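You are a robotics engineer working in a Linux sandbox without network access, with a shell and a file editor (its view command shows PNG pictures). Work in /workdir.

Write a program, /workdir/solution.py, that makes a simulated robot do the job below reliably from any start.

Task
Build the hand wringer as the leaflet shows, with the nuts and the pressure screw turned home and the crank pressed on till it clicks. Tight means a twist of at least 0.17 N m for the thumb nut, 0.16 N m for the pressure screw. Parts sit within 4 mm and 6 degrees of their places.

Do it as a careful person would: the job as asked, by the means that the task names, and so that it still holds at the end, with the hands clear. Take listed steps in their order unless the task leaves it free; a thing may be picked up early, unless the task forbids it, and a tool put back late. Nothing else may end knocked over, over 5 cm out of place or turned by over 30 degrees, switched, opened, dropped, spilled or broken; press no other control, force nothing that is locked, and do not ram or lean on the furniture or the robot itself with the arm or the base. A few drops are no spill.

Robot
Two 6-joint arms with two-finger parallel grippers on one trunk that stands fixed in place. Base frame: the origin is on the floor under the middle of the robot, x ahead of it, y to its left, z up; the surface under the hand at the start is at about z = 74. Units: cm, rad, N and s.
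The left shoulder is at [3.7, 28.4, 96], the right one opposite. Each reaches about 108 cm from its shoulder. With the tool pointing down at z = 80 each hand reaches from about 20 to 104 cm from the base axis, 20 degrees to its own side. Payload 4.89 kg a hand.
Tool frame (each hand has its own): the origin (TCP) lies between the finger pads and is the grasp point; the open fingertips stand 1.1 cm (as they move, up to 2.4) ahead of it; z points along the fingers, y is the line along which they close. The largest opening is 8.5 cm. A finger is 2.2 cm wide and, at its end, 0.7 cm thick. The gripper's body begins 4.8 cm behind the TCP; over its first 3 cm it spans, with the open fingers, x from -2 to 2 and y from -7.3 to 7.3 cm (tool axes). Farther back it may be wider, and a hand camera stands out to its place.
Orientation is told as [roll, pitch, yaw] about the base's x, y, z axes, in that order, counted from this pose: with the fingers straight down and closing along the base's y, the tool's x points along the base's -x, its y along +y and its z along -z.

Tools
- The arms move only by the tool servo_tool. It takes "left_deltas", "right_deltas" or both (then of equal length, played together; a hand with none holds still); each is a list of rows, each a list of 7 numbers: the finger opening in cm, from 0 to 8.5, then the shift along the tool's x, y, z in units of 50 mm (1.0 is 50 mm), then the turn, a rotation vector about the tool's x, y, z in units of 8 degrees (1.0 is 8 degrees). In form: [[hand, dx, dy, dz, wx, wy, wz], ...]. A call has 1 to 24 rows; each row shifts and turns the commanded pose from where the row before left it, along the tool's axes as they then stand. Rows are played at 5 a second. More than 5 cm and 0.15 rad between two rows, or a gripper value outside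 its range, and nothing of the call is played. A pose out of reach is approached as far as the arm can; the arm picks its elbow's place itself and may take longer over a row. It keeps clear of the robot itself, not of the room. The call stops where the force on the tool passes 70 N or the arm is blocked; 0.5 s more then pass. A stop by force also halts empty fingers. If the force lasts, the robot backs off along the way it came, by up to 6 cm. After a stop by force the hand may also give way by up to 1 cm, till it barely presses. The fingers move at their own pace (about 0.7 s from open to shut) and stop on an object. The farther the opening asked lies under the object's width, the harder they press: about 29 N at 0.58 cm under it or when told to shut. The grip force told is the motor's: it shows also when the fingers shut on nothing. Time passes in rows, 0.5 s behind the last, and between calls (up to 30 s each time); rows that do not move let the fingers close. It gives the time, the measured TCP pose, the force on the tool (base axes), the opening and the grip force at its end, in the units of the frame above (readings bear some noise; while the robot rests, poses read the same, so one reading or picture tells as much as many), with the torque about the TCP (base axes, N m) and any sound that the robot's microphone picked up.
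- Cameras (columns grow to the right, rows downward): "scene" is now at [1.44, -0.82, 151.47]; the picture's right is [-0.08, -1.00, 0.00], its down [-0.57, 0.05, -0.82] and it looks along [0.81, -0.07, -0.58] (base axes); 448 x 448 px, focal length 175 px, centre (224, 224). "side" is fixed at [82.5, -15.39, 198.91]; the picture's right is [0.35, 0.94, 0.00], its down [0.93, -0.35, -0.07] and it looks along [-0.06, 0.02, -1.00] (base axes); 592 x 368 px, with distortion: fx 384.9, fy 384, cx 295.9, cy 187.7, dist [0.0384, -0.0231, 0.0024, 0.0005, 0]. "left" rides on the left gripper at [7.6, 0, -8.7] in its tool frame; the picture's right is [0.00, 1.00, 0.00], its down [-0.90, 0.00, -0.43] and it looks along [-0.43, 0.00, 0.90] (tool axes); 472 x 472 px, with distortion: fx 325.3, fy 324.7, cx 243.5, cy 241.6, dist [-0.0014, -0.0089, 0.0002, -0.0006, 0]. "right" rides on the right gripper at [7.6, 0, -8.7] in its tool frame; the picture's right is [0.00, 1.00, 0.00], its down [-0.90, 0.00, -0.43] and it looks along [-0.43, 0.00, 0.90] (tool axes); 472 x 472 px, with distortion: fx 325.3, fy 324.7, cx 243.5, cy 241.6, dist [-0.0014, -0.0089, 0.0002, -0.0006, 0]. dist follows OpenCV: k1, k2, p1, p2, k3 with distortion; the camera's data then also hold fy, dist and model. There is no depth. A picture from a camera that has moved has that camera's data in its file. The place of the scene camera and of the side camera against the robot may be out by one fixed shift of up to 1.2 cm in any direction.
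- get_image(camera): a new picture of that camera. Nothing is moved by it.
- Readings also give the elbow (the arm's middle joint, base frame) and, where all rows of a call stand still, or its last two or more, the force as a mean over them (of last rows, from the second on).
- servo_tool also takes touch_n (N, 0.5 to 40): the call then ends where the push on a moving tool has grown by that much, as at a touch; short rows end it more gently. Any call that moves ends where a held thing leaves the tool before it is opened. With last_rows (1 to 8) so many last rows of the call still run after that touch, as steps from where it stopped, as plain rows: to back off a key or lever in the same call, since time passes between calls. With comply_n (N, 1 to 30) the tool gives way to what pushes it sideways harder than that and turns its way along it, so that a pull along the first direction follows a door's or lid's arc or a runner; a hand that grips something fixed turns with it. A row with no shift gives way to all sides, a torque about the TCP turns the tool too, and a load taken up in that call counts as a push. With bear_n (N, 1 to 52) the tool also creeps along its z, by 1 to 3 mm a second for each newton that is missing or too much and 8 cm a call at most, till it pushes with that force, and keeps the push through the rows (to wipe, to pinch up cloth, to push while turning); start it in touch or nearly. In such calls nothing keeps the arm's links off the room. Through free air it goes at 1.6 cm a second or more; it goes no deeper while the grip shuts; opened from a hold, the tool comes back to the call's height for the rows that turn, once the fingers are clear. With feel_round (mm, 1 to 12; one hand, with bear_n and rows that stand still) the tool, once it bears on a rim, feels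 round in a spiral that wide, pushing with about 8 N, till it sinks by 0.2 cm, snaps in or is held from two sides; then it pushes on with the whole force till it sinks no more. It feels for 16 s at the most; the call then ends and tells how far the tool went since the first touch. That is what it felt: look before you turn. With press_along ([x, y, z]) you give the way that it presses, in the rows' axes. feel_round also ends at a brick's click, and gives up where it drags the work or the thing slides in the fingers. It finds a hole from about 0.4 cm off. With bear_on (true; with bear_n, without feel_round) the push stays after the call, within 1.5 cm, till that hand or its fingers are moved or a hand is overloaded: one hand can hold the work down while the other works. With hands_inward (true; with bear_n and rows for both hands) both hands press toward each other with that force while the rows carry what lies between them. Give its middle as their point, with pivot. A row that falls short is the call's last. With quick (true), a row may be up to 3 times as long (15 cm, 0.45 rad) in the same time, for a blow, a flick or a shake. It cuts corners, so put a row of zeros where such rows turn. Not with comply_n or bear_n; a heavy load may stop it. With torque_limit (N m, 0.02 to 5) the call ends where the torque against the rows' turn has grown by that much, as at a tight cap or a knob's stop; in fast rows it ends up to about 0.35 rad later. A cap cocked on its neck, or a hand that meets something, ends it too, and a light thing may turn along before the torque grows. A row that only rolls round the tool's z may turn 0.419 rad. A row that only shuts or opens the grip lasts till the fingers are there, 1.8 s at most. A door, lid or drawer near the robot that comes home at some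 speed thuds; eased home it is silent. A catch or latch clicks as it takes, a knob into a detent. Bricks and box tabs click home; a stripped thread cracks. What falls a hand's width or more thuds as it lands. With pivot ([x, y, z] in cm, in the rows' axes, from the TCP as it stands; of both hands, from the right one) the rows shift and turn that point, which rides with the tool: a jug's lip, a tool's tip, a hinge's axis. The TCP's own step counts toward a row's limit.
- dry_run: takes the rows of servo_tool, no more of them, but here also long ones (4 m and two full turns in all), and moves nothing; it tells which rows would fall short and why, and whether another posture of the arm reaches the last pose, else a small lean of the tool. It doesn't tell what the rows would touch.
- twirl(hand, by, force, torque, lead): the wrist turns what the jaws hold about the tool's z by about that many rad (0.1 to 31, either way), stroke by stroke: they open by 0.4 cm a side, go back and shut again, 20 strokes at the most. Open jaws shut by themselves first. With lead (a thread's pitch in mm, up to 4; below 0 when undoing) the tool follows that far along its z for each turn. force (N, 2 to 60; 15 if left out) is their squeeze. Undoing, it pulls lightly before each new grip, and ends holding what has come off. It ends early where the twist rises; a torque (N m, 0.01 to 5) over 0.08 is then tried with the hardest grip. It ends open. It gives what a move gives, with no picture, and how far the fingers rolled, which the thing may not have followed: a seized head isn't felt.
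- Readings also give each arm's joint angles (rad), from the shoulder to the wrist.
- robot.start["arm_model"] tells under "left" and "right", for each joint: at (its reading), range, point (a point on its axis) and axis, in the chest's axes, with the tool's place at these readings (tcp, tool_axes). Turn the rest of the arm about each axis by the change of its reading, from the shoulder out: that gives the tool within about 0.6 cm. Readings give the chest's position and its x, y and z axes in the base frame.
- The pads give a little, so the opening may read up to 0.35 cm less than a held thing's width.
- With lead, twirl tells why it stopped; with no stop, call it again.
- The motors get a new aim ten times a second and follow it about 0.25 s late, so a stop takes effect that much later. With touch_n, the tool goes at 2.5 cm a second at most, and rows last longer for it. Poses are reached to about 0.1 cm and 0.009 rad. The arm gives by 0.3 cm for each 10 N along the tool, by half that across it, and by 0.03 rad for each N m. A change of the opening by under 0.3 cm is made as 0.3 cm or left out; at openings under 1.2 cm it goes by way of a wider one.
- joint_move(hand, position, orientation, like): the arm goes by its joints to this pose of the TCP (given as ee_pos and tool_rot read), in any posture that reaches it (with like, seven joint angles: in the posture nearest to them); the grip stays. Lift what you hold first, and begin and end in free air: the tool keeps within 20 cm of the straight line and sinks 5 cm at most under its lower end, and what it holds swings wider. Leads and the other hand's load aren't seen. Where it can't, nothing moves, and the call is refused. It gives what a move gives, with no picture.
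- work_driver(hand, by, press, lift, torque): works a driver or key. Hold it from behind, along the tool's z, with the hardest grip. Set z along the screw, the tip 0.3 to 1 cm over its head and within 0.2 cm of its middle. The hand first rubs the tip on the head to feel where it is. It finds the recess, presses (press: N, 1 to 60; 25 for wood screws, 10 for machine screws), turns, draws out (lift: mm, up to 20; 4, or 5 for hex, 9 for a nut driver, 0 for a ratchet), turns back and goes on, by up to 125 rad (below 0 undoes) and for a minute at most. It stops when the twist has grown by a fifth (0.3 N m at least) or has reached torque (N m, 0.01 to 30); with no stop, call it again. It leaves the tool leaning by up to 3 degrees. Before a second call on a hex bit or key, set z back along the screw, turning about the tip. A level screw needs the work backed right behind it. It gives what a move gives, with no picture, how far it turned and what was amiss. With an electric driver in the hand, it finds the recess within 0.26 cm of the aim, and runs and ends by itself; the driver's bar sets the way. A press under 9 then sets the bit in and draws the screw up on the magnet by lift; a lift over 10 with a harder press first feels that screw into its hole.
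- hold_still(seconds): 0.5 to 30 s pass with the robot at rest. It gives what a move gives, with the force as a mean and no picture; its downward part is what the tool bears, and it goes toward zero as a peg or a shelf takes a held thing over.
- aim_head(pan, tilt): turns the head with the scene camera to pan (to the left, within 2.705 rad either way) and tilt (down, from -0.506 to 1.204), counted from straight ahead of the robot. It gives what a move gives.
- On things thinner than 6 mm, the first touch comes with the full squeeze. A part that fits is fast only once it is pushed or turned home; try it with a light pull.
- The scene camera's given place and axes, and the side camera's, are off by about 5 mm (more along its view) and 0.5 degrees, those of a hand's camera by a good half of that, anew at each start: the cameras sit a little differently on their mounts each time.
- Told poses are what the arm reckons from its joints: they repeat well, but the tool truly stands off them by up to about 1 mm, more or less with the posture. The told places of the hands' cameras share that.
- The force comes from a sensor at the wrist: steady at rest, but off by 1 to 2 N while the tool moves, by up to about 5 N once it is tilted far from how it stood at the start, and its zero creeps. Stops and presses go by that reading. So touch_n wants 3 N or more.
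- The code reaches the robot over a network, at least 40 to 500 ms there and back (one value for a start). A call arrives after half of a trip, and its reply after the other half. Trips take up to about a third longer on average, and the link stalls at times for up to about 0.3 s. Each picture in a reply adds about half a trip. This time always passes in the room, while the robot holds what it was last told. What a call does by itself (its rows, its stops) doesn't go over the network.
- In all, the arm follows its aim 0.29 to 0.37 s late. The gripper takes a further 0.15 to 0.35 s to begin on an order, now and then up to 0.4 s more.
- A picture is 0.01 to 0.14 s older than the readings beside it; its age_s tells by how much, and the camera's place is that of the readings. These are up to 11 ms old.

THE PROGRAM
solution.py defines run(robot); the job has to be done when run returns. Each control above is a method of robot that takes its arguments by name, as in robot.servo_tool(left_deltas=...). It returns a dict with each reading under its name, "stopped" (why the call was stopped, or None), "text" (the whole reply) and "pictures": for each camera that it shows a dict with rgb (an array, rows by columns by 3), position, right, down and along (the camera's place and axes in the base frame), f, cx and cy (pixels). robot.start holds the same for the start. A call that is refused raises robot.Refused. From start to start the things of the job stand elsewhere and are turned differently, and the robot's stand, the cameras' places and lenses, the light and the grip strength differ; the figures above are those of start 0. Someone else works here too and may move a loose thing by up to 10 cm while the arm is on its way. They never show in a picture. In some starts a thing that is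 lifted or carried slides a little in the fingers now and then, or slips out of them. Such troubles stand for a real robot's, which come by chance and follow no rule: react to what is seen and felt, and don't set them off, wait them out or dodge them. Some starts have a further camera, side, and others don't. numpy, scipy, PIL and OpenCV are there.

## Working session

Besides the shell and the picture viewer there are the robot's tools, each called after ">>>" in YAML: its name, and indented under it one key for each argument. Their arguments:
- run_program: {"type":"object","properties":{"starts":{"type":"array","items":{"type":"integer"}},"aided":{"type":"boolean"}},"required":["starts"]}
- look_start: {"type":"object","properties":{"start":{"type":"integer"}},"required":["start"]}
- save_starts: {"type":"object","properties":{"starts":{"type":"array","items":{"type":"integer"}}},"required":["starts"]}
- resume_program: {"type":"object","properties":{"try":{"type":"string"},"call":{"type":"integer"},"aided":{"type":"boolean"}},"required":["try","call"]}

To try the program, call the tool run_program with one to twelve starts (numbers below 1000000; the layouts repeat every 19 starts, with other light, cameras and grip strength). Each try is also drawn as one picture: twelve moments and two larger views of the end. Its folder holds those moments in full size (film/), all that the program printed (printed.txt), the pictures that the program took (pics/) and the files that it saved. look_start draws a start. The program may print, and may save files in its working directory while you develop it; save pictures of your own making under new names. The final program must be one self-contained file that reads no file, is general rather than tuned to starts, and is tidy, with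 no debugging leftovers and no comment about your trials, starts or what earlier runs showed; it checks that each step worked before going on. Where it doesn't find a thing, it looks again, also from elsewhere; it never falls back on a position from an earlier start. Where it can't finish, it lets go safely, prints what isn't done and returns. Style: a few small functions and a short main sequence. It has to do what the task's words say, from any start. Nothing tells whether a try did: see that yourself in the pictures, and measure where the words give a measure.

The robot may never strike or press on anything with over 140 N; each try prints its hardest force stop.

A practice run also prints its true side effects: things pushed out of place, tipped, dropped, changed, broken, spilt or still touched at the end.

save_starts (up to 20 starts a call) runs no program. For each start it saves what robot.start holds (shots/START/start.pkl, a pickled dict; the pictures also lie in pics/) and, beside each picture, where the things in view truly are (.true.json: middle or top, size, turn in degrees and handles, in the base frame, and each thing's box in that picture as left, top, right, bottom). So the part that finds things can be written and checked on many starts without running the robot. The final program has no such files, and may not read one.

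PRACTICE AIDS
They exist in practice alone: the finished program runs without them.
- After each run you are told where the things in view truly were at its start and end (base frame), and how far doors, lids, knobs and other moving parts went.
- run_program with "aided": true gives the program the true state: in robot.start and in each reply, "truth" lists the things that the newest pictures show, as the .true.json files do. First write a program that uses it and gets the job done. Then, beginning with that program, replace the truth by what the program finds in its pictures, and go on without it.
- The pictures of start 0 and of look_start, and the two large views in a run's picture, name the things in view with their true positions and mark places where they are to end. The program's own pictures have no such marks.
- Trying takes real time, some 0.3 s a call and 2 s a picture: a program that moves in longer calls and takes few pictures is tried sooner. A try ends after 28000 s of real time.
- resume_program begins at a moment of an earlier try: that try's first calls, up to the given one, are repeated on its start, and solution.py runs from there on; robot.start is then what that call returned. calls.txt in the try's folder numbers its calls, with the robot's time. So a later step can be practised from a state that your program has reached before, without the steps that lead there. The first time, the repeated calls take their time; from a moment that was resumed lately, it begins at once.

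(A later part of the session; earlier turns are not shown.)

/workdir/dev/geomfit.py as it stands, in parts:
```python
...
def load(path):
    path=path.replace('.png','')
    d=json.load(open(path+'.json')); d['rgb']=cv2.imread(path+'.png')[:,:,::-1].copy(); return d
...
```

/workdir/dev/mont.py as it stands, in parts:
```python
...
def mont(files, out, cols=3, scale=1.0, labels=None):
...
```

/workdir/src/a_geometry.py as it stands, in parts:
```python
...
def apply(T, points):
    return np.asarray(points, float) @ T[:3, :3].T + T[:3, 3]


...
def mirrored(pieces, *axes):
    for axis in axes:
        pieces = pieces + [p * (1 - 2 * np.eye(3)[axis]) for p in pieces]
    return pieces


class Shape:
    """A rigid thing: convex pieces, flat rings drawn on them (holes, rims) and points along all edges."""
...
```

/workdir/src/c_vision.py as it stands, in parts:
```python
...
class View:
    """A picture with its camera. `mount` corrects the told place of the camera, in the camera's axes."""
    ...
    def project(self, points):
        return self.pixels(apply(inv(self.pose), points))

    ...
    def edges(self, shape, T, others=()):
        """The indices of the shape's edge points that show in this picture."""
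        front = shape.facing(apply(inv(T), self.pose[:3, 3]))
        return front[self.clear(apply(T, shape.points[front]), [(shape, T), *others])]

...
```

```bash
cd /workdir && cat dev/geom_models.py dev/geomfit.py dev/bot.py dev/mont.py dev/cam.py
```

```text
"parametric models for measuring"
import numpy as np
exec(open('/workdir/src/a_geometry.py').read())
def ring(axis,r,h,c=(0,0)): return lathe(axis,[(r,h)],c)
def frame(d):
    px,pw,y0,y1,pt,ch=d['px'],d['pw'],d['y0'],d['y1'],d['pt'],d['ch']
    ym=(y0+y1)/2
    base=[np.vstack([box((-d['bx'],d['bx']),(-d['by'],d['by']),(d['b0'],d['b1']))])]
    post=np.vstack([box((px-pw,px+pw),(y0,y1),(d['b1'],pt-d['chz'])),box((px-pw+ch,px+pw-ch),(y0+ch,y1-ch),(pt,))])
    sill=box((px-pw,px+pw),(-y0,y0),(d['b1'],d['sill']))
    stud=lathe(2,[(d['sr'],pt),(d['sr'],d['st'])],(px,d['sy']),12)
    brk=prism(0,(px-d['bw'],px+d['bw']),[(y1,d['bt']),(d['be'],d['bt']),(d['be'],d['bl']),(y1,d['bb'])])
    gus=prism(0,(px-d['bw'],px+d['bw']),[(y1,d['b1']),(d['gy'],d['b1']),(y1,d['gz'])])
    pin=lathe(2,[(d['pr'],d['bt']),(d['pr'],d['pz'])],(px,d['py']),12)
    rib=prism(0,(-d['rl'],d['rl']),[(d['r0'],d['b1']),(d['r1'],d['b1']),(d['r1'],d['rz']),(d['r2'],d['rz'])])
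    rib2=prism(1,(-d['el'],d['el']),[(d['e0'],d['b1']),(d['e1'],d['b1']),(d['e1'],d['rz']),(d['e2'],d['rz'])])
    return base+mirrored([post,stud,brk,gus,pin],0,1)+mirrored([sill,rib2],0)+mirrored([rib],1),[]
frame0=dict(px=11.2,pw=1.0,y0=1.5,y1=3.3,pt=19.2,ch=0.25,chz=0.35,bx=13.5,by=6.8,b0=0.3,b1=1.6,sill=6.9,sr=0.28,st=21.7,sy=2.4,bw=0.6,bt=8.3,be=8.3,bl=7.7,bb=4.2,gy=6.4,gz=6.8,pr=0.38,pz=9.4,py=6.1,rl=6,r0=2.9,r1=3.4,r2=3.25,rz=2.1,el=1.5,e0=8.6,e1=9.1,e2=8.95)
def bearing(d):
    h=d['h'];w=d['w'];g=d['g']
    lo=d.get('lo',0);hi=d.get('hi',h)
    out=[(d['b'],0),(d['b'],h)]
    out+=[(d['go'],h),(g,hi+d['gv'])] if 'hi' in d else [(g,h)]
    out+=[(g,lo-d['gw']),(d['gp'],0)] if 'lo' in d else [(g,0)]
    return [box((-w,w),(-g,g),(lo,hi))]+mirrored([prism(0,(-w,w),out)],1)+mirrored([box((d['fi'],w),(d['b'],d['l']),(0,h))],0,1),[]
bronze0=dict(h=1.8,w=1.45,l=2.1,b=1.47,fi=1.05,g=0.58,go=0.88,hi=1.1,gv=0.25)
middle0=dict(h=3.8,w=1.45,l=2.1,b=1.47,fi=1.05,g=0.58,go=0.88,hi=3.1,gv=0.25,lo=0.55,gw=0.2,gp=0.8)
top0=dict(h=2.2,w=1.45,l=2.1,b=1.47,fi=1.05,g=0.58,lo=0.55,gw=0.2,gp=0.85)
def rrect(a,b,r,z):
    return np.array([(sx*(a-r)+r*np.cos(t+k*PI/2),sy*(b-r)+r*np.sin(t+k*PI/2),z) for k,(sx,sy) in enumerate(((1,1),(-1,1),(-1,-1),(1,-1))) for t in np.linspace(0,PI/2,5)])
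def pan(d): return [np.vstack([rrect(d['a'],d['b'],d['r'],d['h']),rrect(d['a0'],d['b0'],d['r'],0)])],[rrect(d['a']-d['t'],d['b']-d['t'],d['r']-0.2,d['h'])]
pan0=dict(a=8.5,b=2.8,a0=8.4,b0=2.7,r=0.6,h=1.8,t=0.25)
def board(d): return [box((-d['a'],d['a']),(-d['b'],d['b']),(0,d['h']))],mirrored([ring(2,d['r'],d['h'],(d['x'],0)),ring(2,d['r2'],d['h']-0.15,(d['x'],0))],0)
board0=dict(a=12.4,b=2.2,h=1.1,r=0.57,r2=0.42,x=11.2)
def roller(d): return [lathe(0,[(d['r']-0.15,-d['a']),(d['r'],-d['a']+.15),(d['r'],d['a']-.15),(d['r']-.15,d['a'])]),lathe(0,[(d['cr'],-d['c']),(d['cr'],d['c'])]),lathe(0,[(d['sr'],-d['s0']),(d['sr'],d['s1'])])],[]
drive0=dict(r=1.9,a=8.0,cr=0.8,c=9.5,sr=0.5,s0=13.1,s1=15.6)
upper0=dict(drive0,s1=13.1)
def spring(d):
    xs=[0,d['x1'],d['x2'],d['x3'],d['x4'],d['x5']];zs=[d['z1'],d['z1'],d['z2'],d['z3'],d['z4'],d['z4']];w=(-d['w'],d['w']);t=d['t']
    P=[prism(1,w,[(xs[k],zs[k]),(xs[k+1],zs[k+1]),(xs[k+1],zs[k+1]-t),(xs[k],zs[k]-t)]) for k in range(5)]
    P.append(prism(1,w,[(d['x5'],d['z4']),(d['x6'],d['z4']-0.3),(d['x6'],0),(d['x7'],0),(d['x5'],d['z4']-t)]))
    return mirrored(P,0)+[lathe(2,[(d['pr'],d['z1']),(d['pr'],d['pz'])],sides=12)],[]
spring0=dict(x1=2.3,x2=4.9,x3=7.5,x4=9.6,x5=13.0,x6=13.4,x7=13.1,z1=2.7,z2=2.35,z3=1.6,z4=0.85,t=0.4,w=1.3,pr=0.35,pz=3.2)
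def bridge(d):
    end=box((d['e0'],d['e1']),(-d['ey'],d['ey']),(0,d['eh']))
    bar=prism(1,(-d['w'],d['w']),[(0,0),(0,d['bh']),(d['e0'],d['b2']),(d['e0'],0)])
    return mirrored([end,bar],0)+[lathe(2,[(d['r'],0),(d['r'],d['h'])])],mirrored([ring(2,d['hr'],d['eh'],(d['hx'],d['hy'])),ring(2,d['hr2'],d['eh']-.15,(d['hx'],d['hy']))],0,1)+[ring(2,d['cr'],d['h']),ring(2,d['cr2'],d['h']-.2)]
bridge0=dict(e0=9.8,e1=12.6,ey=3.6,eh=1.2,w=1.35,bh=1.95,b2=1.15,r=1.7,h=2.0,hr=0.5,hr2=0.35,hx=11.2,hy=2.4,cr=0.65,cr2=0.45)
def nut(d): return [lathe(2,[(d['r'],d['z']),(d['r'],d['h'])]),lathe(2,[(d['r0'],0),(d['r0'],d['z'])])],[ring(2,d['hr'],d['h'])]
nut0=dict(r=1.22,z=0.4,h=1.5,r0=0.9,hr=0.3)
def cup(d): return [lathe(2,[(d['r'],0),(d['r'],d['h'])])],[]
cup0=dict(r=1.2,h=1.4)
def puck(d): return [lathe(2,[(d['r'],0),(d['r'],d['h'])])],[ring(2,d['hr'],d['h']),ring(2,d['hr2'],d['h']-.15)]
puck0=dict(r=2.4,h=2.5,hr=0.65,hr2=0.5)
def screw(d):
    "axis x, tip toward -x, bar along y, origin at bar's middle"
    return [box((-d['bw'],d['bw']),(-d['bl'],d['bl']),(-d['bt'],d['bt'])),lathe(0,[(d['hr'],-d['h0']),(d['hr'],d['h1'])]),lathe(0,[(d['sr'],-d['h0']),(d['sr'],-d['s'])],sides=12)],[]
screw0=dict(bw=0.75,bl=2.5,bt=0.45,hr=0.85,h0=1.2,h1=0.6,sr=0.42,s=5.0)
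def crank(d):
    "hub axis x, mouth toward -x, arm toward +y, origin on the axis in the arm's middle"
    return [lathe(0,[(d['hr'],-d['h0']),(d['hr'],d['t'])]),box((-d['t2'],d['t']),(0,d['L']),(-d['w'],d['w'])),lathe(0,[(d['br'],-d['t2']),(d['br'],d['t'])],(d['L'],0)),
      lathe(0,[(d['g0'],d['t']),(d['gr'],d['t']+d['ga']),(d['gr'],d['gl']-d['gb']),(d['g1'],d['gl'])],(d['L'],0))],[ring(0,d['mr'],-d['h0'])]
crank0=dict(hr=1.0,h0=1.6,t=0.4,t2=0.4,L=6.0,w=0.6,br=0.8,g0=0.75,gr=1.05,ga=1.0,gb=1.0,g1=0.7,gl=5.4,mr=0.7)
import sys,json,glob; sys.path.insert(0,'/workdir/dev')
from geom_models import *
exec(open('/workdir/src/c_vision.py').read())
from mont import mont
def load(path):
    path=path.replace('.png','')
    d=json.load(open(path+'.json')); d['rgb']=cv2.imread(path+'.png')[:,:,::-1].copy(); return d
def finger_mask(uv):
    u,v=uv[:,0],uv[:,1]; du=np.abs(u-243.5)
    return ((v>285)&(du>100)&(v>285+0.0*du)&(du<135+(v-285)*1.3))|(v>448)
def draw(view,shape,T,seen,s=4,pad=12,off=None):
    uv=view.project(apply(T,shape.points[seen]))
    lo=np.maximum(uv.min(0)-pad,0).astype(int);hi=np.minimum(uv.max(0)+pad,471).astype(int)
    s=min(s,900/max(hi-lo))
    im=cv2.resize(view.rgb[lo[1]:hi[1],lo[0]:hi[0],::-1].astype(np.uint8),None,fx=s,fy=s,interpolation=cv2.INTER_CUBIC)
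    for p in (uv-lo+.5)*s-.5: cv2.circle(im,tuple(np.round(p*8).astype(int)),6,(255,0,255),-1,cv2.LINE_AA,3)
    return cv2.rotate(im,cv2.ROTATE_180)
def geomfit(views,items,mount,fit_mount=False,reaches=(8,6,4,3,2,2,1.5,1.5),free_dims=True,viewsig=(0.03,0.0005)):
    """items: list of dict(fn,d,T,dof(sigmas 6),fixed). per-view offsets allowed"""
    vo=[np.zeros(6) for v in views]; m=np.zeros(6)
    for it in items: it['x']=np.zeros(6); it['d0']=dict(it['d'])
    for n,reach in enumerate(reaches):
        keys=[(k,a) for k,it in enumerate(items) for a in it['d'] if a not in it.get('fixed',()) and free_dims and reach<=4]
        N=6+6*len(views)+6*len(items)+len(keys)
        H=np.zeros((N,N));g=np.zeros(N);res=[]
        for it in items:
            it['shape']=Shape(*it['fn'](it['d'])); it['dV']={}
            for a in it['d']:
                p,r=it['fn']({**it['d'],a:it['d'][a]+1e-3}); it['dV'][a]=np.vstack(p+r)
            it['Tn']=shift(*it['x'][:3])@it['T']@pose(turn=it['T'][:3,:3].T@it['x'][3:])
        for vi,v in enumerate(views):
            cam=lambda m_,o_: v.told@mount@pose(m_[:3],m_[3:])@pose(o_[:3],o_[3:])
            v.pose=cam(m,vo[vi])
            for k,it in enumerate(items):
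                sh=it['shape'];T=it['Tn']
                seen=v.edges(sh,T,[(o['shape'],o['Tn']) for o in items if o is not it])
                if len(seen)<10: continue
                uv,nr,ln=v.outline(sh,seen,inv(v.pose)@T)
                ok=~finger_mask(uv);seen,uv,nr,ln=seen[ok],uv[ok],nr[ok],ln[ok]
                if len(seen)<10: continue
                off,cl=v.search(uv,nr,reach)
                w=cl*np.minimum(ln,6)/6/(1+(off/(reach*0.35))**2)**2/0.5**2
                res.append((np.sum(w*off**2),np.sum(w)))
                P=sh.points[seen];cols=[];J=[]
                def d(uv2,e): return np.sum((uv2-uv)*nr,1)/e
                for a in range(6):
                    e=np.eye(6)[a]*1e-4
                    cols.append(a);J.append(d(v.pixels(apply(inv(cam(m+e,vo[vi]))@T,P)),1e-4))
                    cols.append(6+6*vi+a);J.append(J[-1])
                    x=it['x']+e
                    cols.append(6+6*len(views)+6*k+a);J.append(d(v.project(apply(shift(*x[:3])@it['T']@pose(turn=it['T'][:3,:3].T@x[3:]),P)),1e-4))
                for q,(kk,a) in enumerate(keys):
                    if kk!=k: continue
                    V=it['dV'][a];i,j=sh.ends[0][seen],sh.ends[1][seen];t=sh.t[seen,None]
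                    cols.append(6+6*len(views)+6*len(items)+q);J.append(d(v.project(apply(T,V[i]*(1-t)+V[j]*t)),1e-3))
                J=np.array(J).T;H[np.ix_(cols,cols)]+=J.T@(J*w[:,None]);g[cols]+=J.T@(w*off)
        sig=np.r_[[0.3]*3+[0.006]*3 if fit_mount else [1e-5]*6,([viewsig[0]]*3+[viewsig[1]]*3)*len(views),np.concatenate([it['dof'] for it in items]),[0.15]*len(keys)]
        cur=np.r_[m,np.concatenate(vo),np.concatenate([it['x'] for it in items]),[items[k]['d'][a]-items[k]['d0'][a] for k,a in keys]]
        H+=np.diag(1/sig**2);g-=cur/sig**2
        dx=np.linalg.solve(H,g);m+=dx[:6]
        for vi in range(len(views)): vo[vi]+=dx[6+6*vi:12+6*vi]
        o=6+6*len(views)
        for k,it in enumerate(items): it['x']+=dx[o+6*k:o+6*k+6]
        for q,(k,a) in enumerate(keys): items[k]['d'][a]+=dx[o+6*len(items)+q]
        r=np.sum(res,0);print('reach',reach,'rms',np.sqrt(r[0]/r[1]).round(3),'w',r[1].round())
    for vi,v in enumerate(views): v.pose=v.told@mount@pose(m[:3],m[3:])@pose(vo[vi][:3],vo[vi][3:])
    print('mount',m.round(4),'view offs rms',np.sqrt(np.mean(np.square(vo),0)).round(4))
    for it in items:
        it['T']=shift(*it['x'][:3])@it['T']@pose(turn=it['T'][:3,:3].T@it['x'][3:]);it['shape']=Shape(*it['fn'](it['d']))
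        print(it['fn'].__name__,it['T'][:3,3].round(3),np.degrees(Rotation.from_matrix(it['T'][:3,:3]).as_euler('xyz')).round(2),{a:round(float(b),3) for a,b in it['d'].items()})
    return mount@pose(m[:3],m[3:])
def at(x,y,z,deg): return pose((x,y,z),(0,0,np.radians(deg)))
FLAT=[1,1,1e-4,1e-5,1e-5,0.1]
import numpy as np
from scipy.spatial.transform import Rotation as Rot
R0=np.diag([-1.,1,-1])
def rot(rpy): return Rot.from_euler('xyz',rpy).as_matrix()@R0
CAMP=np.array([7.6,0,-8.7]); CAMR=np.array([[0,1,0],[-0.9022,0,-0.4314],[-0.4314,0,0.9022]])
def look_pose(target,dist,yaw,tilt):
    "camera looks at target from dist; tilt 0 = straight down, >0 looks along +yaw direction"
    R=rot([0,-(tilt-0.4460),yaw])
    along=R@CAMR[2]
    return np.array(target)-dist*along-R@CAMP,R
class Bot:
    def __init__(s,robot):
        s.r=robot; s.last=robot.start
    def pose(s,h): return np.array(s.last[h+'_ee_pos']),rot(s.last[h+'_tool_rot'])
    def go(s,h,p,R=None,g=8.5,step=4.5,**kw):
        p=np.array(p,float)
        p0,Ra=s.pose(h)
        if R is None: R=Ra
        rv=Rot.from_matrix(Ra.T@R).as_rotvec()
        n=int(max(1,np.ceil(np.linalg.norm(p-p0)/step),np.ceil(np.linalg.norm(rv)/0.14)))
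        rows=[]
        for i in range(n):
            Ri=Ra@Rot.from_rotvec(rv*i/n).as_matrix()
            rows.append([g,*(Ri.T@(p-p0)/n/5),*(rv/n/np.radians(8))])
        for k in range(0,n,24):
            s.last=s.r.servo_tool(**{h+'_deltas':[list(map(float,r)) for r in rows[k:k+24]]},**kw)
            if s.last['stopped']: break
        print(h,'want',p.round(2),'got',s.last[h+'_ee_pos'],s.last[h+'_tool_rot'],s.last[h+'_wrist_force'],s.last['stopped'])
    def pic(s,h): return s.r.get_image(camera=h)
import sys, cv2, numpy as np
def mont(files, out, cols=3, scale=1.0, labels=None):
    ims=[cv2.imread(f) if isinstance(f,str) else f for f in files]
    ims=[cv2.resize(i,None,fx=scale,fy=scale,interpolation=cv2.INTER_CUBIC if scale>1 else cv2.INTER_AREA) for i in ims]
    h=max(i.shape[0] for i in ims); w=max(i.shape[1] for i in ims)
    rows=(len(ims)+cols-1)//cols
    M=np.zeros((rows*h,cols*w,3),np.uint8)
    for k,i in enumerate(ims):
        r,c=divmod(k,cols); M[r*h:r*h+i.shape[0],c*w:c*w+i.shape[1]]=i
        lab=labels[k] if labels else (files[k][-28:] if isinstance(files[k],str) else str(k))
        cv2.putText(M,lab,(c*w+3,r*h+14),0,0.45,(0,0,0),3);cv2.putText(M,lab,(c*w+3,r*h+14),0,0.45,(0,255,255),1)
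    cv2.imwrite(out,M)
if __name__=='__main__':
    mont(sys.argv[4:],sys.argv[1],int(sys.argv[2]),float(sys.argv[3]))
import json, numpy as np, cv2
class Cam:
    def __init__(s,d,rgb=None):
        s.d=d; s.p=np.array(d['position'],float)
        R=np.array([d['right'],d['down'],d['along']],float)
        u,_,vt=np.linalg.svd(R); s.R=u@vt
        s.K=np.array([[d['f'],0,d['cx']],[0,d.get('fy',d['f']),d['cy']],[0,0,1.]])
        s.dist=np.array(d.get('dist',[0]*5),float); s.rgb=rgb
    @staticmethod
    def load(path):
        path=path.replace('.png','').replace('.json','')
        return Cam(json.load(open(path+'.json')),cv2.imread(path+'.png')[:,:,::-1].copy())
    def proj(s,P):
        P=np.asarray(P,float); q=(P.reshape(-1,3)-s.p)@s.R.T
        return cv2.projectPoints(q,np.zeros(3),np.zeros(3),s.K,s.dist)[0].reshape(P.shape[:-1]+(2,))
    def ray(s,uv):
        uv=np.asarray(uv,float)
        n=cv2.undistortPoints(uv.reshape(-1,1,2),s.K,s.dist).reshape(-1,2)
        d=np.c_[n,np.ones(len(n))]@s.R
        return (d/np.linalg.norm(d,axis=1)[:,None]).reshape(uv.shape[:-1]+(3,))
    def onz(s,uv,z):
        d=s.ray(uv); return s.p+d*((z-s.p[2])/d[...,2])[...,None]
def tri(obs):
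    A=np.zeros((3,3));b=np.zeros(3)
    for c,uv in obs:
        d=c.ray(uv);M=np.eye(3)-np.outer(d,d);A+=M;b+=M@c.p
    P=np.linalg.solve(A,b)
    return P,[float(np.linalg.norm(c.proj(P)-uv).round(2)) for c,uv in obs]
```

View /workdir/start0/pics/000_scene.png

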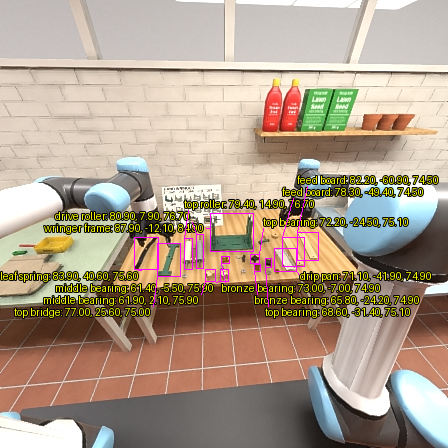

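```bash
cd /workdir && ls runs/006_start1 runs/006_start1/pics runs/005_start1/pics shots/1 shots/1/pics dev/tmp && cat runs/006_start1/calls.txt | head -50 && cat solution.py && cat dev/t3.py
```

```text
dev/tmp:
a.png
b.png
c.png
frame.pk
left.pk
right.pk

runs/005_start1/pics:
000_left.json
000_left.png
000_right.json
000_right.png
000_scene.json
000_scene.png
000_side.json
000_side.png
006_right.json
006_right.png
008_right.json
008_right.png
013_right.json
013_right.png
016_right.json
016_right.png
021_right.json
021_right.png
023_right.json
023_right.png
028_right.json
028_right.png
030_right.json
030_right.png
035_right.json
035_right.png
038_right.json
038_right.png
043_right.json
043_right.png
045_right.json
045_right.png
050_right.json
050_right.png
052_right.json
052_right.png
055_right.json
055_right.png
057_right.json
057_right.png
062_right.json
062_right.png
068_right.json
068_right.png
073_right.json
073_right.png
078_right.json
078_right.png
083_right.json
083_right.png
085_right.json
085_right.png
090_right.json
090_right.png
093_right.json
093_right.png
098_right.json
098_right.png
100_right.json
100_right.png
102_right.json
102_right.png
107_right.json
107_right.png
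110_right.json
110_right.png
112_right.json
112_right.png
114_right.json
114_right.png
120_left.json
120_left.png
123_left.json
123_left.png
127_left.json
127_left.png
130_left.json
130_left.png
132_left.json
132_left.png
137_left.json
137_left.png
141_left.json
141_left.png
144_left.json
144_left.png
148_left.json
148_left.png
151_left.json
151_left.png
153_left.json
153_left.png
155_left.json
155_left.png
157_left.json
157_left.png
162_left.json
162_left.png
164_left.json
164_left.png
167_left.json
167_left.png
169_left.json
169_left.png
171_left.json
171_left.png
173_left.json
173_left.png

runs/006_start1:
calls.txt
film
film.png
pics
printed.txt
solution.py

runs/006_start1/pics:
000_left.json
000_left.png
000_right.json
000_right.png
000_scene.json
000_scene.png
000_side.json
000_side.png
047_right.json
047_right.png
050_right.json
050_right.png
052_right.json
052_right.png
054_right.json
054_right.png
057_right.json
057_right.png
059_right.json
059_right.png
062_right.json
062_right.png
064_right.json
064_right.png
081_side.json
081_side.png
087_side.json
087_side.png

shots/1:
pics
start.pkl

shots/1/pics:
000_left.json
000_left.png
000_left.true.json
000_right.json
000_right.png
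000_right.true.json
000_scene.json
000_scene.png
000_scene.true.json
000_side.json
000_side.png
000_side.true.json
1 2.0 s servo_tool
2 3.4 s servo_tool
3 4.7 s hold_still
4 6.0 s hold_still
5 7.4 s servo_tool
6 8.7 s hold_still
7 9.9 s hold_still
8 11.6 s servo_tool
9 12.8 s hold_still
10 14.1 s hold_still
11 15.4 s servo_tool
12 16.6 s hold_still
13 17.9 s hold_still
14 18.9 s servo_tool
15 20.0 s servo_tool
16 21.0 s servo_tool
17 22.1 s servo_tool
18 23.1 s servo_tool
19 24.2 s servo_tool
20 25.2 s servo_tool
21 26.3 s servo_tool
22 27.4 s servo_tool
23 28.4 s servo_tool
24 29.5 s servo_tool
25 30.5 s servo_tool
26 31.6 s servo_tool
27 32.7 s servo_tool
28 33.7 s servo_tool
29 34.8 s servo_tool
30 35.9 s servo_tool
31 36.9 s servo_tool
32 38.0 s servo_tool
33 39.0 s servo_tool
34 40.1 s servo_tool
35 41.2 s servo_tool
36 43.5 s servo_tool
37 45.0 s servo_tool
38 46.7 s servo_tool
39 46.9 s get_image
40 49.1 s servo_tool
41 49.4 s get_image
42 51.5 s servo_tool
43 51.8 s get_image
44 53.9 s servo_tool
45 54.2 s get_image
46 56.2 s servo_tool
47 56.5 s get_image
48 58.6 s servo_tool
49 58.9 s get_image
50 61.1 s servo_tool
import sys; sys.path.insert(0,'/workdir/dev')
from bot import *
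def run(robot):
    h='right'
    b=Bot(robot)
    C=[*b.pose(h)]
    def go(p,R,g=8.5,step=4.5,still=0,**kw):
        p=np.array(p,float);p0,Ra=C
        rv=Rot.from_matrix(Ra.T@R).as_rotvec()
        n=int(max(1,np.ceil(np.linalg.norm(p-p0)/step),np.ceil(np.linalg.norm(rv)/0.14)))
        rows=[]
        for i in range(n):
            Ri=Ra@Rot.from_rotvec(rv*i/n).as_matrix()
            rows.append([g,*map(float,Ri.T@(p-p0)/n/5),*map(float,rv/n/np.radians(8))])
        rows+=[[g,0,0,0,0,0,0]]*still
        b.last=robot.servo_tool(**{h+'_deltas':rows},**kw)
        C[:]=p,R
        rep('go %s'%p.round(2))
        if b.last['stopped']: C[:]=b.pose(h)
    def rep(s):
        p,R=b.pose(h)
        print(b.last['time_s'],s,'err',(p-C[0]).round(2),Rot.from_matrix(R@C[1].T).as_rotvec().round(3),'F',b.last[h+'_wrist_force'],b.last[h+'_torque'],b.last[h+'_opening'],b.last[h+'_grasp_force'],b.last['stopped'])
    def hold():
        b.last=robot.hold_still(seconds=0.5); rep('hold')
    b.go('left',[50,55,115])
    R=rot([0,0,0])
    for p in ([55,-20,100],[60,-25,105],[50,-15,95],[55,-20,100]):
        go(p,R); hold(); hold()
    for k in range(6): go(C[0]+[0.03,0,0],R)
    for k in range(6): go(C[0]+[-0.03,0.03,0],R)
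    for k in range(6): go(C[0]+[0,0,-0.1],R)
    for k in range(4): go(C[0],rot([0,0.003*(k+1),0.003*(k+1)]))
    go([80,-25,100],R)
    go([80,-25,88],R)
    for g in (8.5,7,5.5,4,3,2,1,0):
        go(C[0],R,g=g,still=3); robot.get_image(camera='right')
    print(b.last['text'])
    go([80,-25,102],R)
    go([80,-25,102],rot([0,0,np.pi/2]))
    go([68.2,-14,102],rot([0,0,np.pi/2]),g=0)
    go([68.2,-14,102],rot([0,0,0]),g=0)
    go([68.2,-18,102],rot([0,0,0]),g=0)
    go([68.0,-20,90],rot([0,0,0]),g=0)
    go([68.0,-20,81],rot([0,0,0]),g=0,touch_n=5)
    go([68.0,-8,81],rot([0,0,0]),g=0,touch_n=4,step=1)
    print(b.last['text'])
    for k in range(8):
        go(C[0]+[0,0.2,0],R,g=0,still=2)
        print(robot.get_image(camera='side')['truth'][0]) if k in (3,7) else None
    go(C[0]+[0,-4,0],R,g=0)
    print(robot.dry_run(right_deltas=[[0,-8,4,-4,0,0,0]])['text'])
    print({k:v for k,v in robot.dry_run(right_deltas=[[0,0,0,-4,0,0,0],[0,-8,4,-4,0,0,0]]).items() if k!='truth'})
from geomfit import *
import pickle
_,R=pickle.load(open('tmp/right.pk','rb'))
fs=sorted(glob.glob('/workdir/runs/005_start1/pics/*_left.png'))
views=[View(load(f)) for f in fs]
RO=[1,1,.2,1e-5,.01,.05]
items=[dict(fn=frame,d=R[0][0],T=R[0][1],dof=[.03,.03,1e-4,1e-5,1e-5,.001],fixed=tuple(R[0][0])),
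 dict(fn=bearing,d=R[1][0],T=at(46.5,15.3,74,-83),dof=FLAT,fixed=tuple(R[1][0])),
 dict(fn=bearing,d=R[3][0],T=at(49.5,9.3,74,-81),dof=FLAT,fixed=tuple(R[3][0])),
 dict(fn=bearing,d=R[2][0],T=at(42.2,4.1,74,-89),dof=FLAT,fixed=tuple(R[2][0])),
 dict(fn=nut,d=dict(nut0),T=at(39.7,14.5,74,0),dof=FLAT),
 dict(fn=roller,d=dict(drive0),T=at(57.85,22,76.65,0),dof=RO),
 dict(fn=roller,d=dict(upper0),T=at(57.8,29,76.65,0),dof=RO),
 dict(fn=bridge,d=dict(bridge0),T=at(57.2,38.8,74,1),dof=FLAT),
 dict(fn=spring,d=dict(spring0),T=at(59.7,54.5,74,139),dof=FLAT),
]
mount=geomfit(views,items,np.eye(4),True,reaches=(12,10,8,8,6,6,4,4,4,4,3,3,3,2,2,1.5))
pickle.dump((mount,[(it['d'],it['T']) for it in items]),open('tmp/left.pk','wb'))
V={int(f[-12:-9]):v for f,v in zip(fs,views)}
ims=[]
for k,ns in ((5,(127,141)),(7,(151,157)),(8,(164,167,171)),(4,(123,))):
    it=items[k]
    for n in ns: ims.append(draw(V[n],it['shape'],it['T'],V[n].edges(it['shape'],it['T']),s=4))
mont([i[:300] for i in ims],'tmp/a.png',2,1)
```

```bash
cd /workdir && ls runs/003_start1/pics && python3 - <<'E'
import sys; sys.path.insert(0,'dev')
from mont import *
import glob
fs=sorted(glob.glob('runs/006_start1/pics/0[4-6]*_right.png'))
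mont(fs,'dev/tmp/a.png',4,1.0)
E
```

```text
000_left.json
000_left.png
000_right.json
000_right.png
000_scene.json
000_scene.png
000_side.json
000_side.png
003_left.json
003_left.png
006_left.json
006_left.png
008_left.json
008_left.png
010_left.json
010_left.png
012_left.json
012_left.png
015_left.json
015_left.png
017_left.json
017_left.png
019_left.json
019_left.png
022_left.json
022_left.png
024_left.json
024_left.png
026_left.json
026_left.png
028_left.json
028_left.png
031_left.json
031_left.png
033_left.json
033_left.png
035_left.json
035_left.png
038_left.json
038_left.png
```

View /workdir/dev/tmp/a.png

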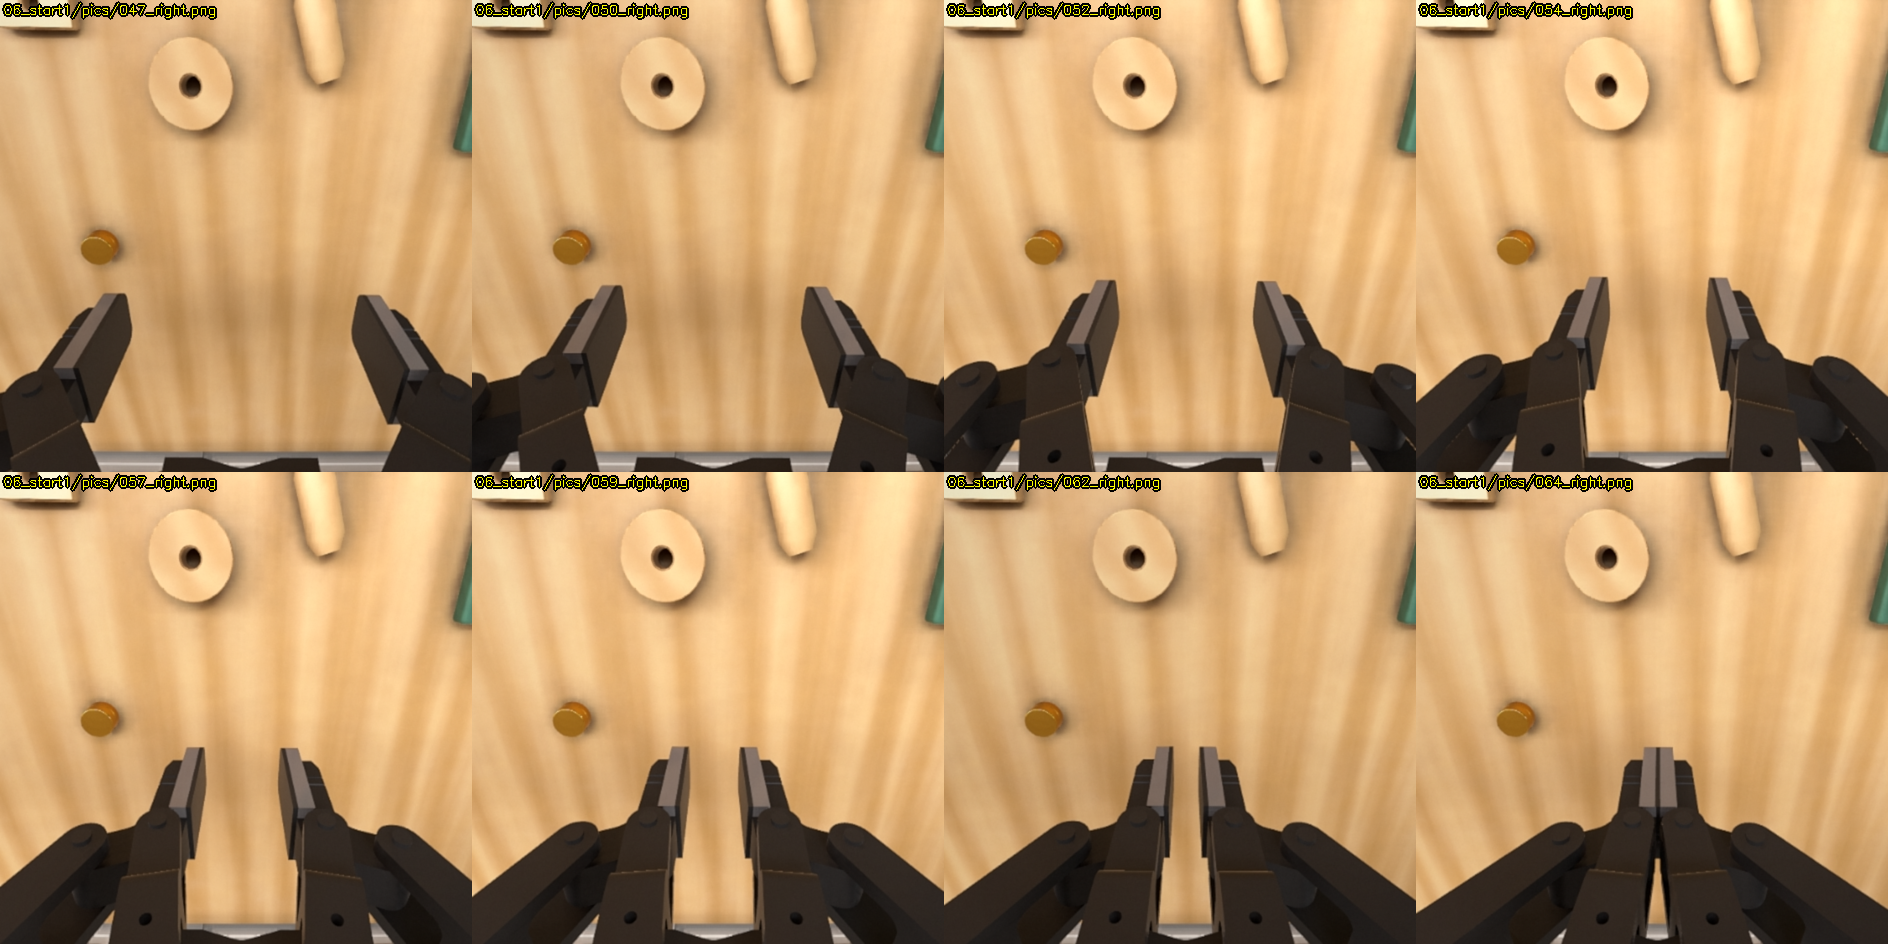

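```bash
cd /workdir && python3 - <<'E'
import pickle,json
s=pickle.load(open('shots/0/start.pkl','rb'))
print([k for k in s])
print(json.dumps(s['arm_model'])[:3000])
print(json.load(open('shots/0/pics/000_scene.true.json')).__class__)
t=json.load(open('shots/0/pics/000_scene.true.json'))
print(str(t)[:900])
for n in range(19):
    s=pickle.load(open(f'shots/{n}/start.pkl','rb'))
    print(n,s['left_ee_pos'],s['right_ee_pos'],list(s['pictures']),s['head pan, tilt'] if 'head pan, tilt' in s else '')
E
```

```text
['stopped', 'text', 'time_s', 'left_ee_pos', 'left_tool_rot', 'left_wrist_force', 'left_torque', 'left_opening', 'left_grasp_force', 'left_joint angles', 'left_elbow', 'right_ee_pos', 'right_tool_rot', 'right_wrist_force', 'right_torque', 'right_opening', 'right_grasp_force', 'right_joint angles', 'right_elbow', 'chest position', 'chest axes', 'head pan, tilt', 'pictures', 'arm_model']
{"left": {"at": [0.16738, 0.00611, 0.0, 1.71932, 1.72508, 1.57115, 0.16633], "range": [[-2.96706, 2.96706], [-1.65806, 1.95477], [0.0, 0.0], [0.03491, 2.86234], [-1.15192, 4.76475], [-2.96706, 2.96706], [-3.05433, 3.05433]], "point": [[6.0, 42.0, 0.0], [3.7, 28.39, 0.0], [3.7, 28.39, 0.0], [6.14, 41.27, 42.5], [44.33, 34.81, 36.46], [42.21, 22.29, 36.46], [52.07, 20.63, 26.46]], "axis": [[0.0, 0.0, -1.0], [0.1666, 0.986, 0.0], [0.0, 0.0, 0.0], [0.1666, 0.986, 0.0], [-0.1666, -0.986, 0.0], [0.986, -0.1666, -0.0003], [0.0003, -0.0004, 1.0]], "slides": [false, false, false, false, false, false, false], "tcp": [52.07, 20.63, 12.26], "tool_axes": [[-1.0, 0.0011, 0.0003], [0.0011, 1.0, 0.0004], [-0.0003, 0.0004, -1.0]]}, "right": {"at": [-0.17698, 0.3255, 0.0, 1.50325, 1.82911, 1.57167, -0.1775], "range": [[-2.96706, 2.96706], [-1.65806, 1.95477], [0.0, 0.0], [0.03491, 2.86234], [-1.15192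, 4.76475], [-2.96706, 2.96706], [-3.05433, 3.05433]], "point": [[6.0, -42.0, 0.0], [8.43, -28.42, 0.0], [8.43, -28.42, 0.0], [19.5, -43.7, 40.27], [56.81, -50.38, 30.27], [59.05, -37.88, 30.27], [68.89, -39.65, 20.27]], "axis": [[0.0, 0.0, 1.0], [0.1761, 0.9844, 0.0], [0.0, 0.0, 0.0], [0.1761, 0.9844, 0.0], [-0.1761, -0.9844, 0.0], [-0.9844, 0.1761, -0.0003], [0.0002, -0.0008, -1.0]], "slides": [false, false, false, false, false, false, false], "tcp": [68.9, -39.66, 6.07], "tool_axes": [[-1.0, -0.0005, -0.0002], [-0.0005, 1.0, -0.0008], [0.0002, -0.0008, -1.0]]}}
<class 'dict'>
{'time_s': 0.0, 'things': [{'name': 'wringer frame', 'centre': [87.9, -12.1, 84.9], 'size': [27.0, 16.6, 21.8], 'yaw': -91.0, 'tilt': 0, 'foot_top_z': [74.0, 95.8], 'box': [210, 213, 253, 251]}, {'name': 'drip pan', 'centre': [71.1, -41.9, 74.9], 'size': [17.0, 5.6, 1.8], 'yaw': 5.0, 'tilt': 0, 'foot_top_z': [74.0, 75.8], 'box': [274, 248, 296, 271]}, {'name': 'bronze bearing', 'centre': [73.0, -7.0, 74.9], 'size': [2.9, 4.2, 1.8], 'yaw': -173.0, 'tilt': 0, 'foot_top_z': [74.0, 75.8], 'box': [221, 256, 229, 263]}, {'name': 'bronze bearing', 'centre': [65.8, -24.2, 74.9], 'size': [2.9, 4.2, 1.8], 'yaw': -106.0, 'tilt': 0, 'foot_top_z': [74.0, 75.8], 'box': [254, 264, 260, 271]}, {'name': 'middle bearing', 'centre': [61.4, -5.5, 75.9], 'size': [2.9, 4.2, 3.8], 'yaw': -72.0, 'tilt': 0, 'foot_top_z': [74.0, 77.8], 'box': [220, 269, 228, 281]}, {'name': 'middle bearing', 'centre': [61.9, 2.1,
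0 [52.07, 20.63, 108.25] [68.91, -39.67, 102.07] ['scene', 'right', 'left', 'side'] [-0.08, 0.614]
1 [64.56, 34.43, 110.75] [54.67, -12.06, 104.4] ['scene', 'right', 'left', 'side'] [0.073, 0.782]
2 [55.37, 8.86, 111.98] [52.54, -52.48, 104.21] ['scene', 'right', 'left', 'side'] [-0.209, 0.714]
3 [53.53, 16.58, 110.05] [57.97, -38.61, 109.48] ['scene', 'right', 'left', 'side'] [-0.168, 0.759]
4 [55.09, 10.38, 103.9] [56.02, -45.53, 109.94] ['scene', 'right', 'left', 'side'] [-0.112, 0.688]
5 [54.91, 11.47, 106.03] [60.86, -34.76, 112.17] ['scene', 'right', 'left', 'side'] [-0.068, 0.848]
6 [55.3, 9.22, 109.31] [50.63, -32.03, 102.99] ['scene', 'right', 'left', 'side'] [-0.276, 0.777]
7 [56.39, 26.81, 101.68] [57.92, -16.65, 111.52] ['scene', 'right', 'left', 'side'] [0.047, 0.691]
8 [62.75, 14.2, 102.65] [47.08, -39.39, 102.43] ['scene', 'right', 'left', 'side'] [-0.173, 0.702]
9 [66.55, 25.73, 102.13] [53.79, -15.91, 103.07] ['scene', 'right', 'left', 'side'] [0.108, 0.833]
10 [61.94, 25.81, 103.91] [69.53, -28.34, 103.82] ['scene', 'right', 'left', 'side'] [-0.079, 0.73]
11 [65.76, 22.9, 104.2] [50.97, -23.33, 102.98] ['scene', 'right', 'left', 'side'] [-0.145, 0.911]
12 [55.11, 10.16, 106.04] [67.58, -38.34, 103.74] ['scene', 'right', 'left', 'side'] [-0.07, 0.62]
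13 [55.73, 6.09, 103.03] [59.64, -43.06, 106.95] ['scene', 'right', 'left', 'side'] [-0.175, 0.745]
14 [61.51, 25.59, 102.26] [64.13, -28.57, 107.5] ['scene', 'right', 'left', 'side'] [-0.052, 0.71]
15 [65.17, 24.74, 108.01] [53.99, -24.6, 104.86] ['scene', 'right', 'left', 'side'] [-0.089, 0.761]
16 [57.31, 17.52, 107.13] [64.77, -33.53, 107.24] ['scene', 'right', 'left', 'side'] [-0.169, 0.873]
17 [58.04, 28.51, 102.0] [67.42, -29.44, 103.63] ['scene', 'right', 'left', 'side'] [0.019, 0.86]
18 [57.36, 40.82, 101.96] [57.15, -16.26, 104.7] ['scene', 'right', 'left', 'side'] [0.016, 0.698]
```

```bash
cd /workdir && python3 - <<'E'
import sys; sys.path.insert(0,'dev')
from mont import *
import glob
fs=['runs/003_start1/pics/%03d_left.png'%n for n in (10,12,15,17,19,22)]
mont([cv2.rotate(cv2.imread(f),cv2.ROTATE_180) for f in fs],'dev/tmp/b.png',3,1.2)
E
```

```text
(no output)
```

View /workdir/dev/tmp/b.png

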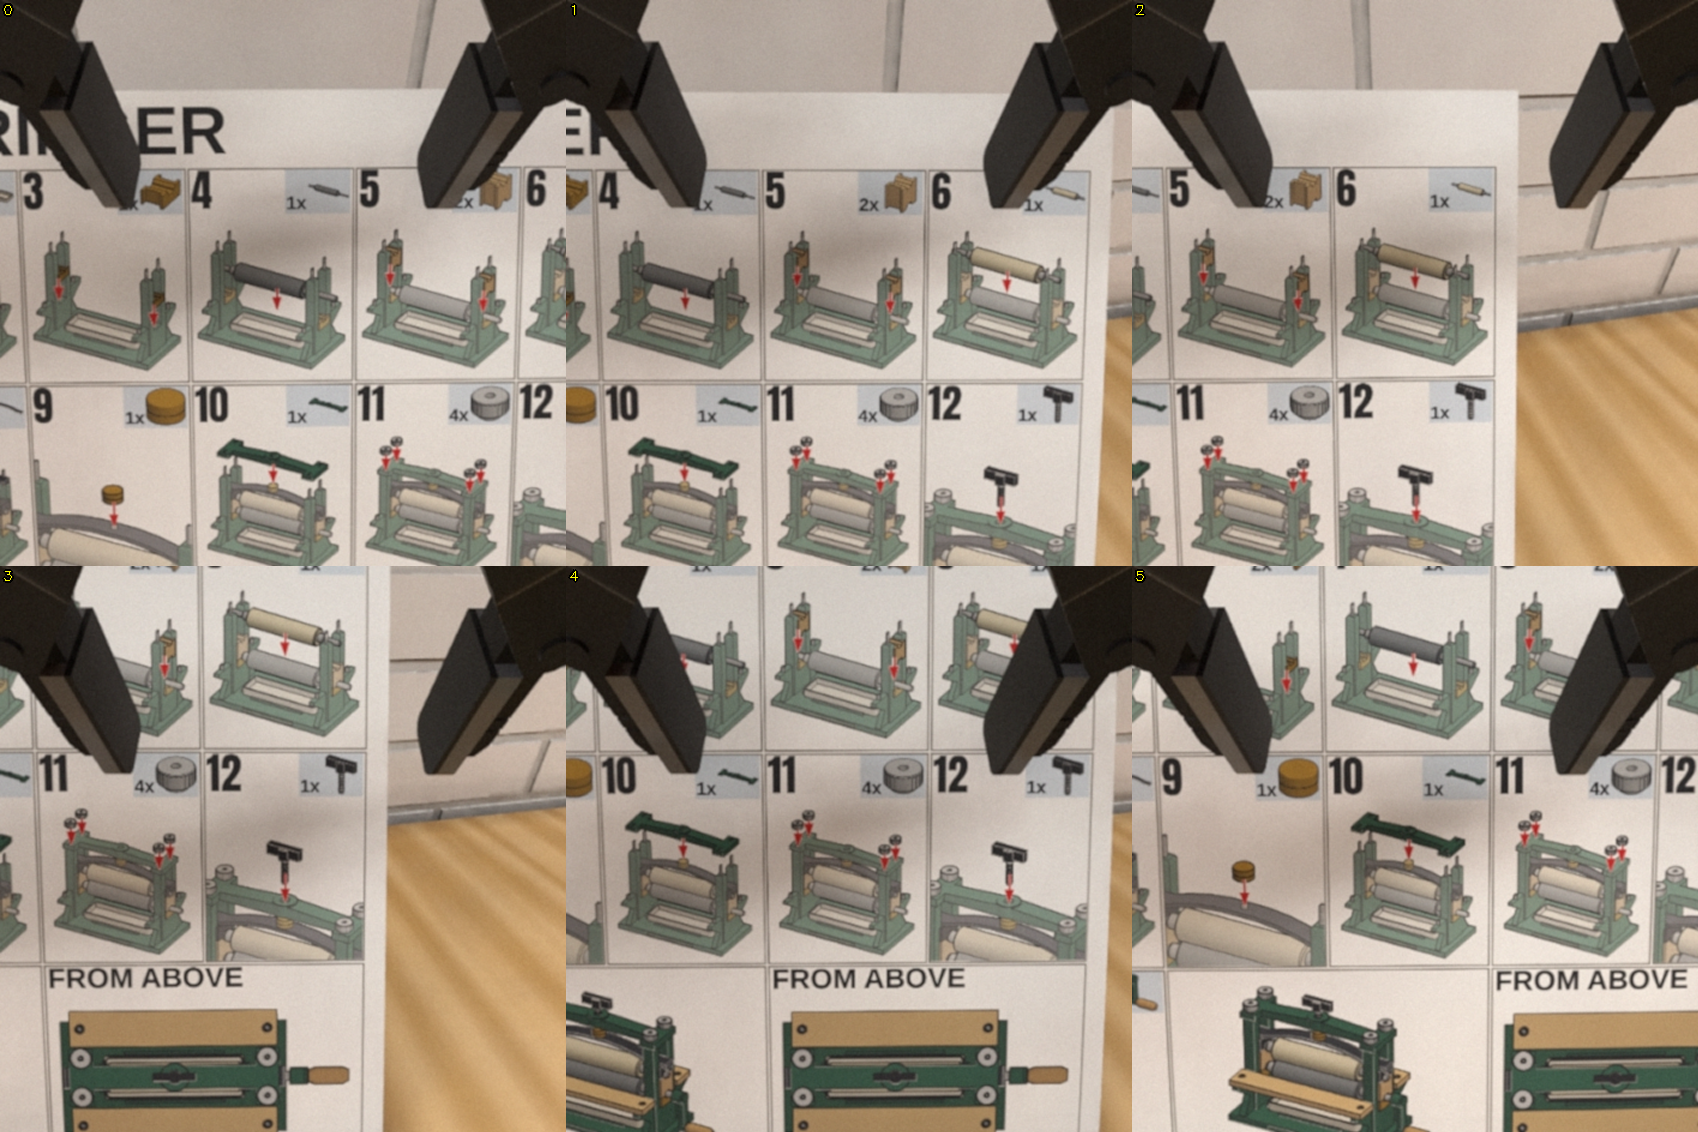

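```bash
cd /workdir && cat > dev/t4.py <<'E'
from geomfit import *
import pickle
mount,R=pickle.load(open('tmp/right.pk','rb'))
print(mount.round(4))
fs=sorted(glob.glob('/workdir/runs/006_start1/pics/0[4-6]*_right.png'))
CAM=np.eye(4);CAM[:3,3]=[7.6,0,-8.7];CAM[:3,:3]=np.array([[0,1,0],[-0.9022,0,-0.4314],[-0.4314,0,0.9022]]).T
def knuckle(w):
    a=3.7-(8.54-w)/2
    return np.array([1.32+a,-7.75+np.sqrt(5.749**2-a*a)])
ims=[]
for f,w in zip(fs,(8.53,7,5.5,4,3,2,1,0)):
    v=View(load(f),mount); tool=v.told@inv(CAM)
    y,z=knuckle(w)
    sh=Shape(mirrored([box((-1.1,1.1),(w/2,w/2+0.7),(z+0.7,z+4.45))],1))
    seen=v.edges(sh,tool)
    uv=v.project(apply(tool,sh.points[seen]))
    s=4;im=cv2.resize((255*(v.rgb[260:,:,::-1]/255)**0.6).astype(np.uint8),None,fx=s,fy=s,interpolation=cv2.INTER_CUBIC)
    for p in (uv-(0,260)+.5)*s-.5: cv2.circle(im,tuple(np.round(p*8).astype(int)),8,(255,0,255),-1,cv2.LINE_AA,3)
    ims.append(im)
mont([ims[0],ims[4]],'tmp/a.png',1,1)
print(tool.round(4))
E
cd dev && python3 t4.py; grep -n "go \[ 80. -25.  88" ../runs/006_start1/printed.txt | cut -c1-220
```

```text
[[ 0.9999  0.0086  0.0061 -0.0574]
 [-0.0087  1.      0.0016  0.0097]
 [-0.0061 -0.0016  1.     -0.3071]
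 [ 0.      0.      0.      1.    ]]
[[-1.00000e+00 -2.40000e-03 -1.60000e-03  7.99562e+01]
 [-2.40000e-03  1.00000e+00  2.70000e-03 -2.49381e+01]
 [ 1.60000e-03  2.70000e-03 -1.00000e+00  8.78375e+01]
 [ 0.00000e+00  0.00000e+00  0.00000e+00  1.00000e+00]]
37:45.0 go [ 80. -25.  88.] err [ 0.03  0.09 -0.02] [0.002 0.    0.002] F [0.2, 0.2, 0.4] [-0.01, 0.03, 0.01] 8.52 0.1 None
38:46.7 go [ 80. -25.  88.] err [ 0.03  0.07 -0.06] [0.002 0.    0.002] F [0.2, 0.2, 0.3] [-0.02, 0.04, 0.02] 8.52 0.0 None
39:49.1 go [ 80. -25.  88.] err [ 0.03  0.08 -0.06] [0.002 0.    0.002] F [0.1, 0.1, 0.6] [-0.01, 0.02, 0.02] 7.04 0.0 None
40:51.5 go [ 80. -25.  88.] err [ 0.03  0.08 -0.06] [0.002 0.    0.002] F [0.2, 0.1, 0.4] [0.0, 0.02, 0.02] 5.53 0.0 None
41:53.9 go [ 80. -25.  88.] err [ 0.03  0.07 -0.06] [0.002 0.    0.002] F [0.2, 0.1, 0.7] [-0.01, 0.02, 0.02] 4.05 0.0 None
42:56.2 go [ 80. -25.  88.] err [ 0.03  0.07 -0.06] [0.002 0.    0.002] F [0.2, -0.1, 0.5] [0.02, 0.02, 0.02] 3.04 0.0 None
43:58.6 go [ 80. -25.  88.] err [ 0.03  0.07 -0.06] [0.002 0.    0.002] F [0.0, 0.2, 0.5] [-0.04, 0.0, 0.02] 2.04 0.1 None
44:61.1 go [ 80. -25.  88.] err [ 0.03  0.07 -0.06] [0.002 0.    0.002] F [0.1, 0.1, 0.6] [-0.01, 0.02, 0.01] 1.04 0.0 None
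45:63.5 go [ 80. -25.  88.] err [ 0.03  0.08 -0.06] [0.002 0.    0.002] F [0.3, 0.0, 0.3] [0.01, 0.04, 0.02] 0.0 23.6 None
```

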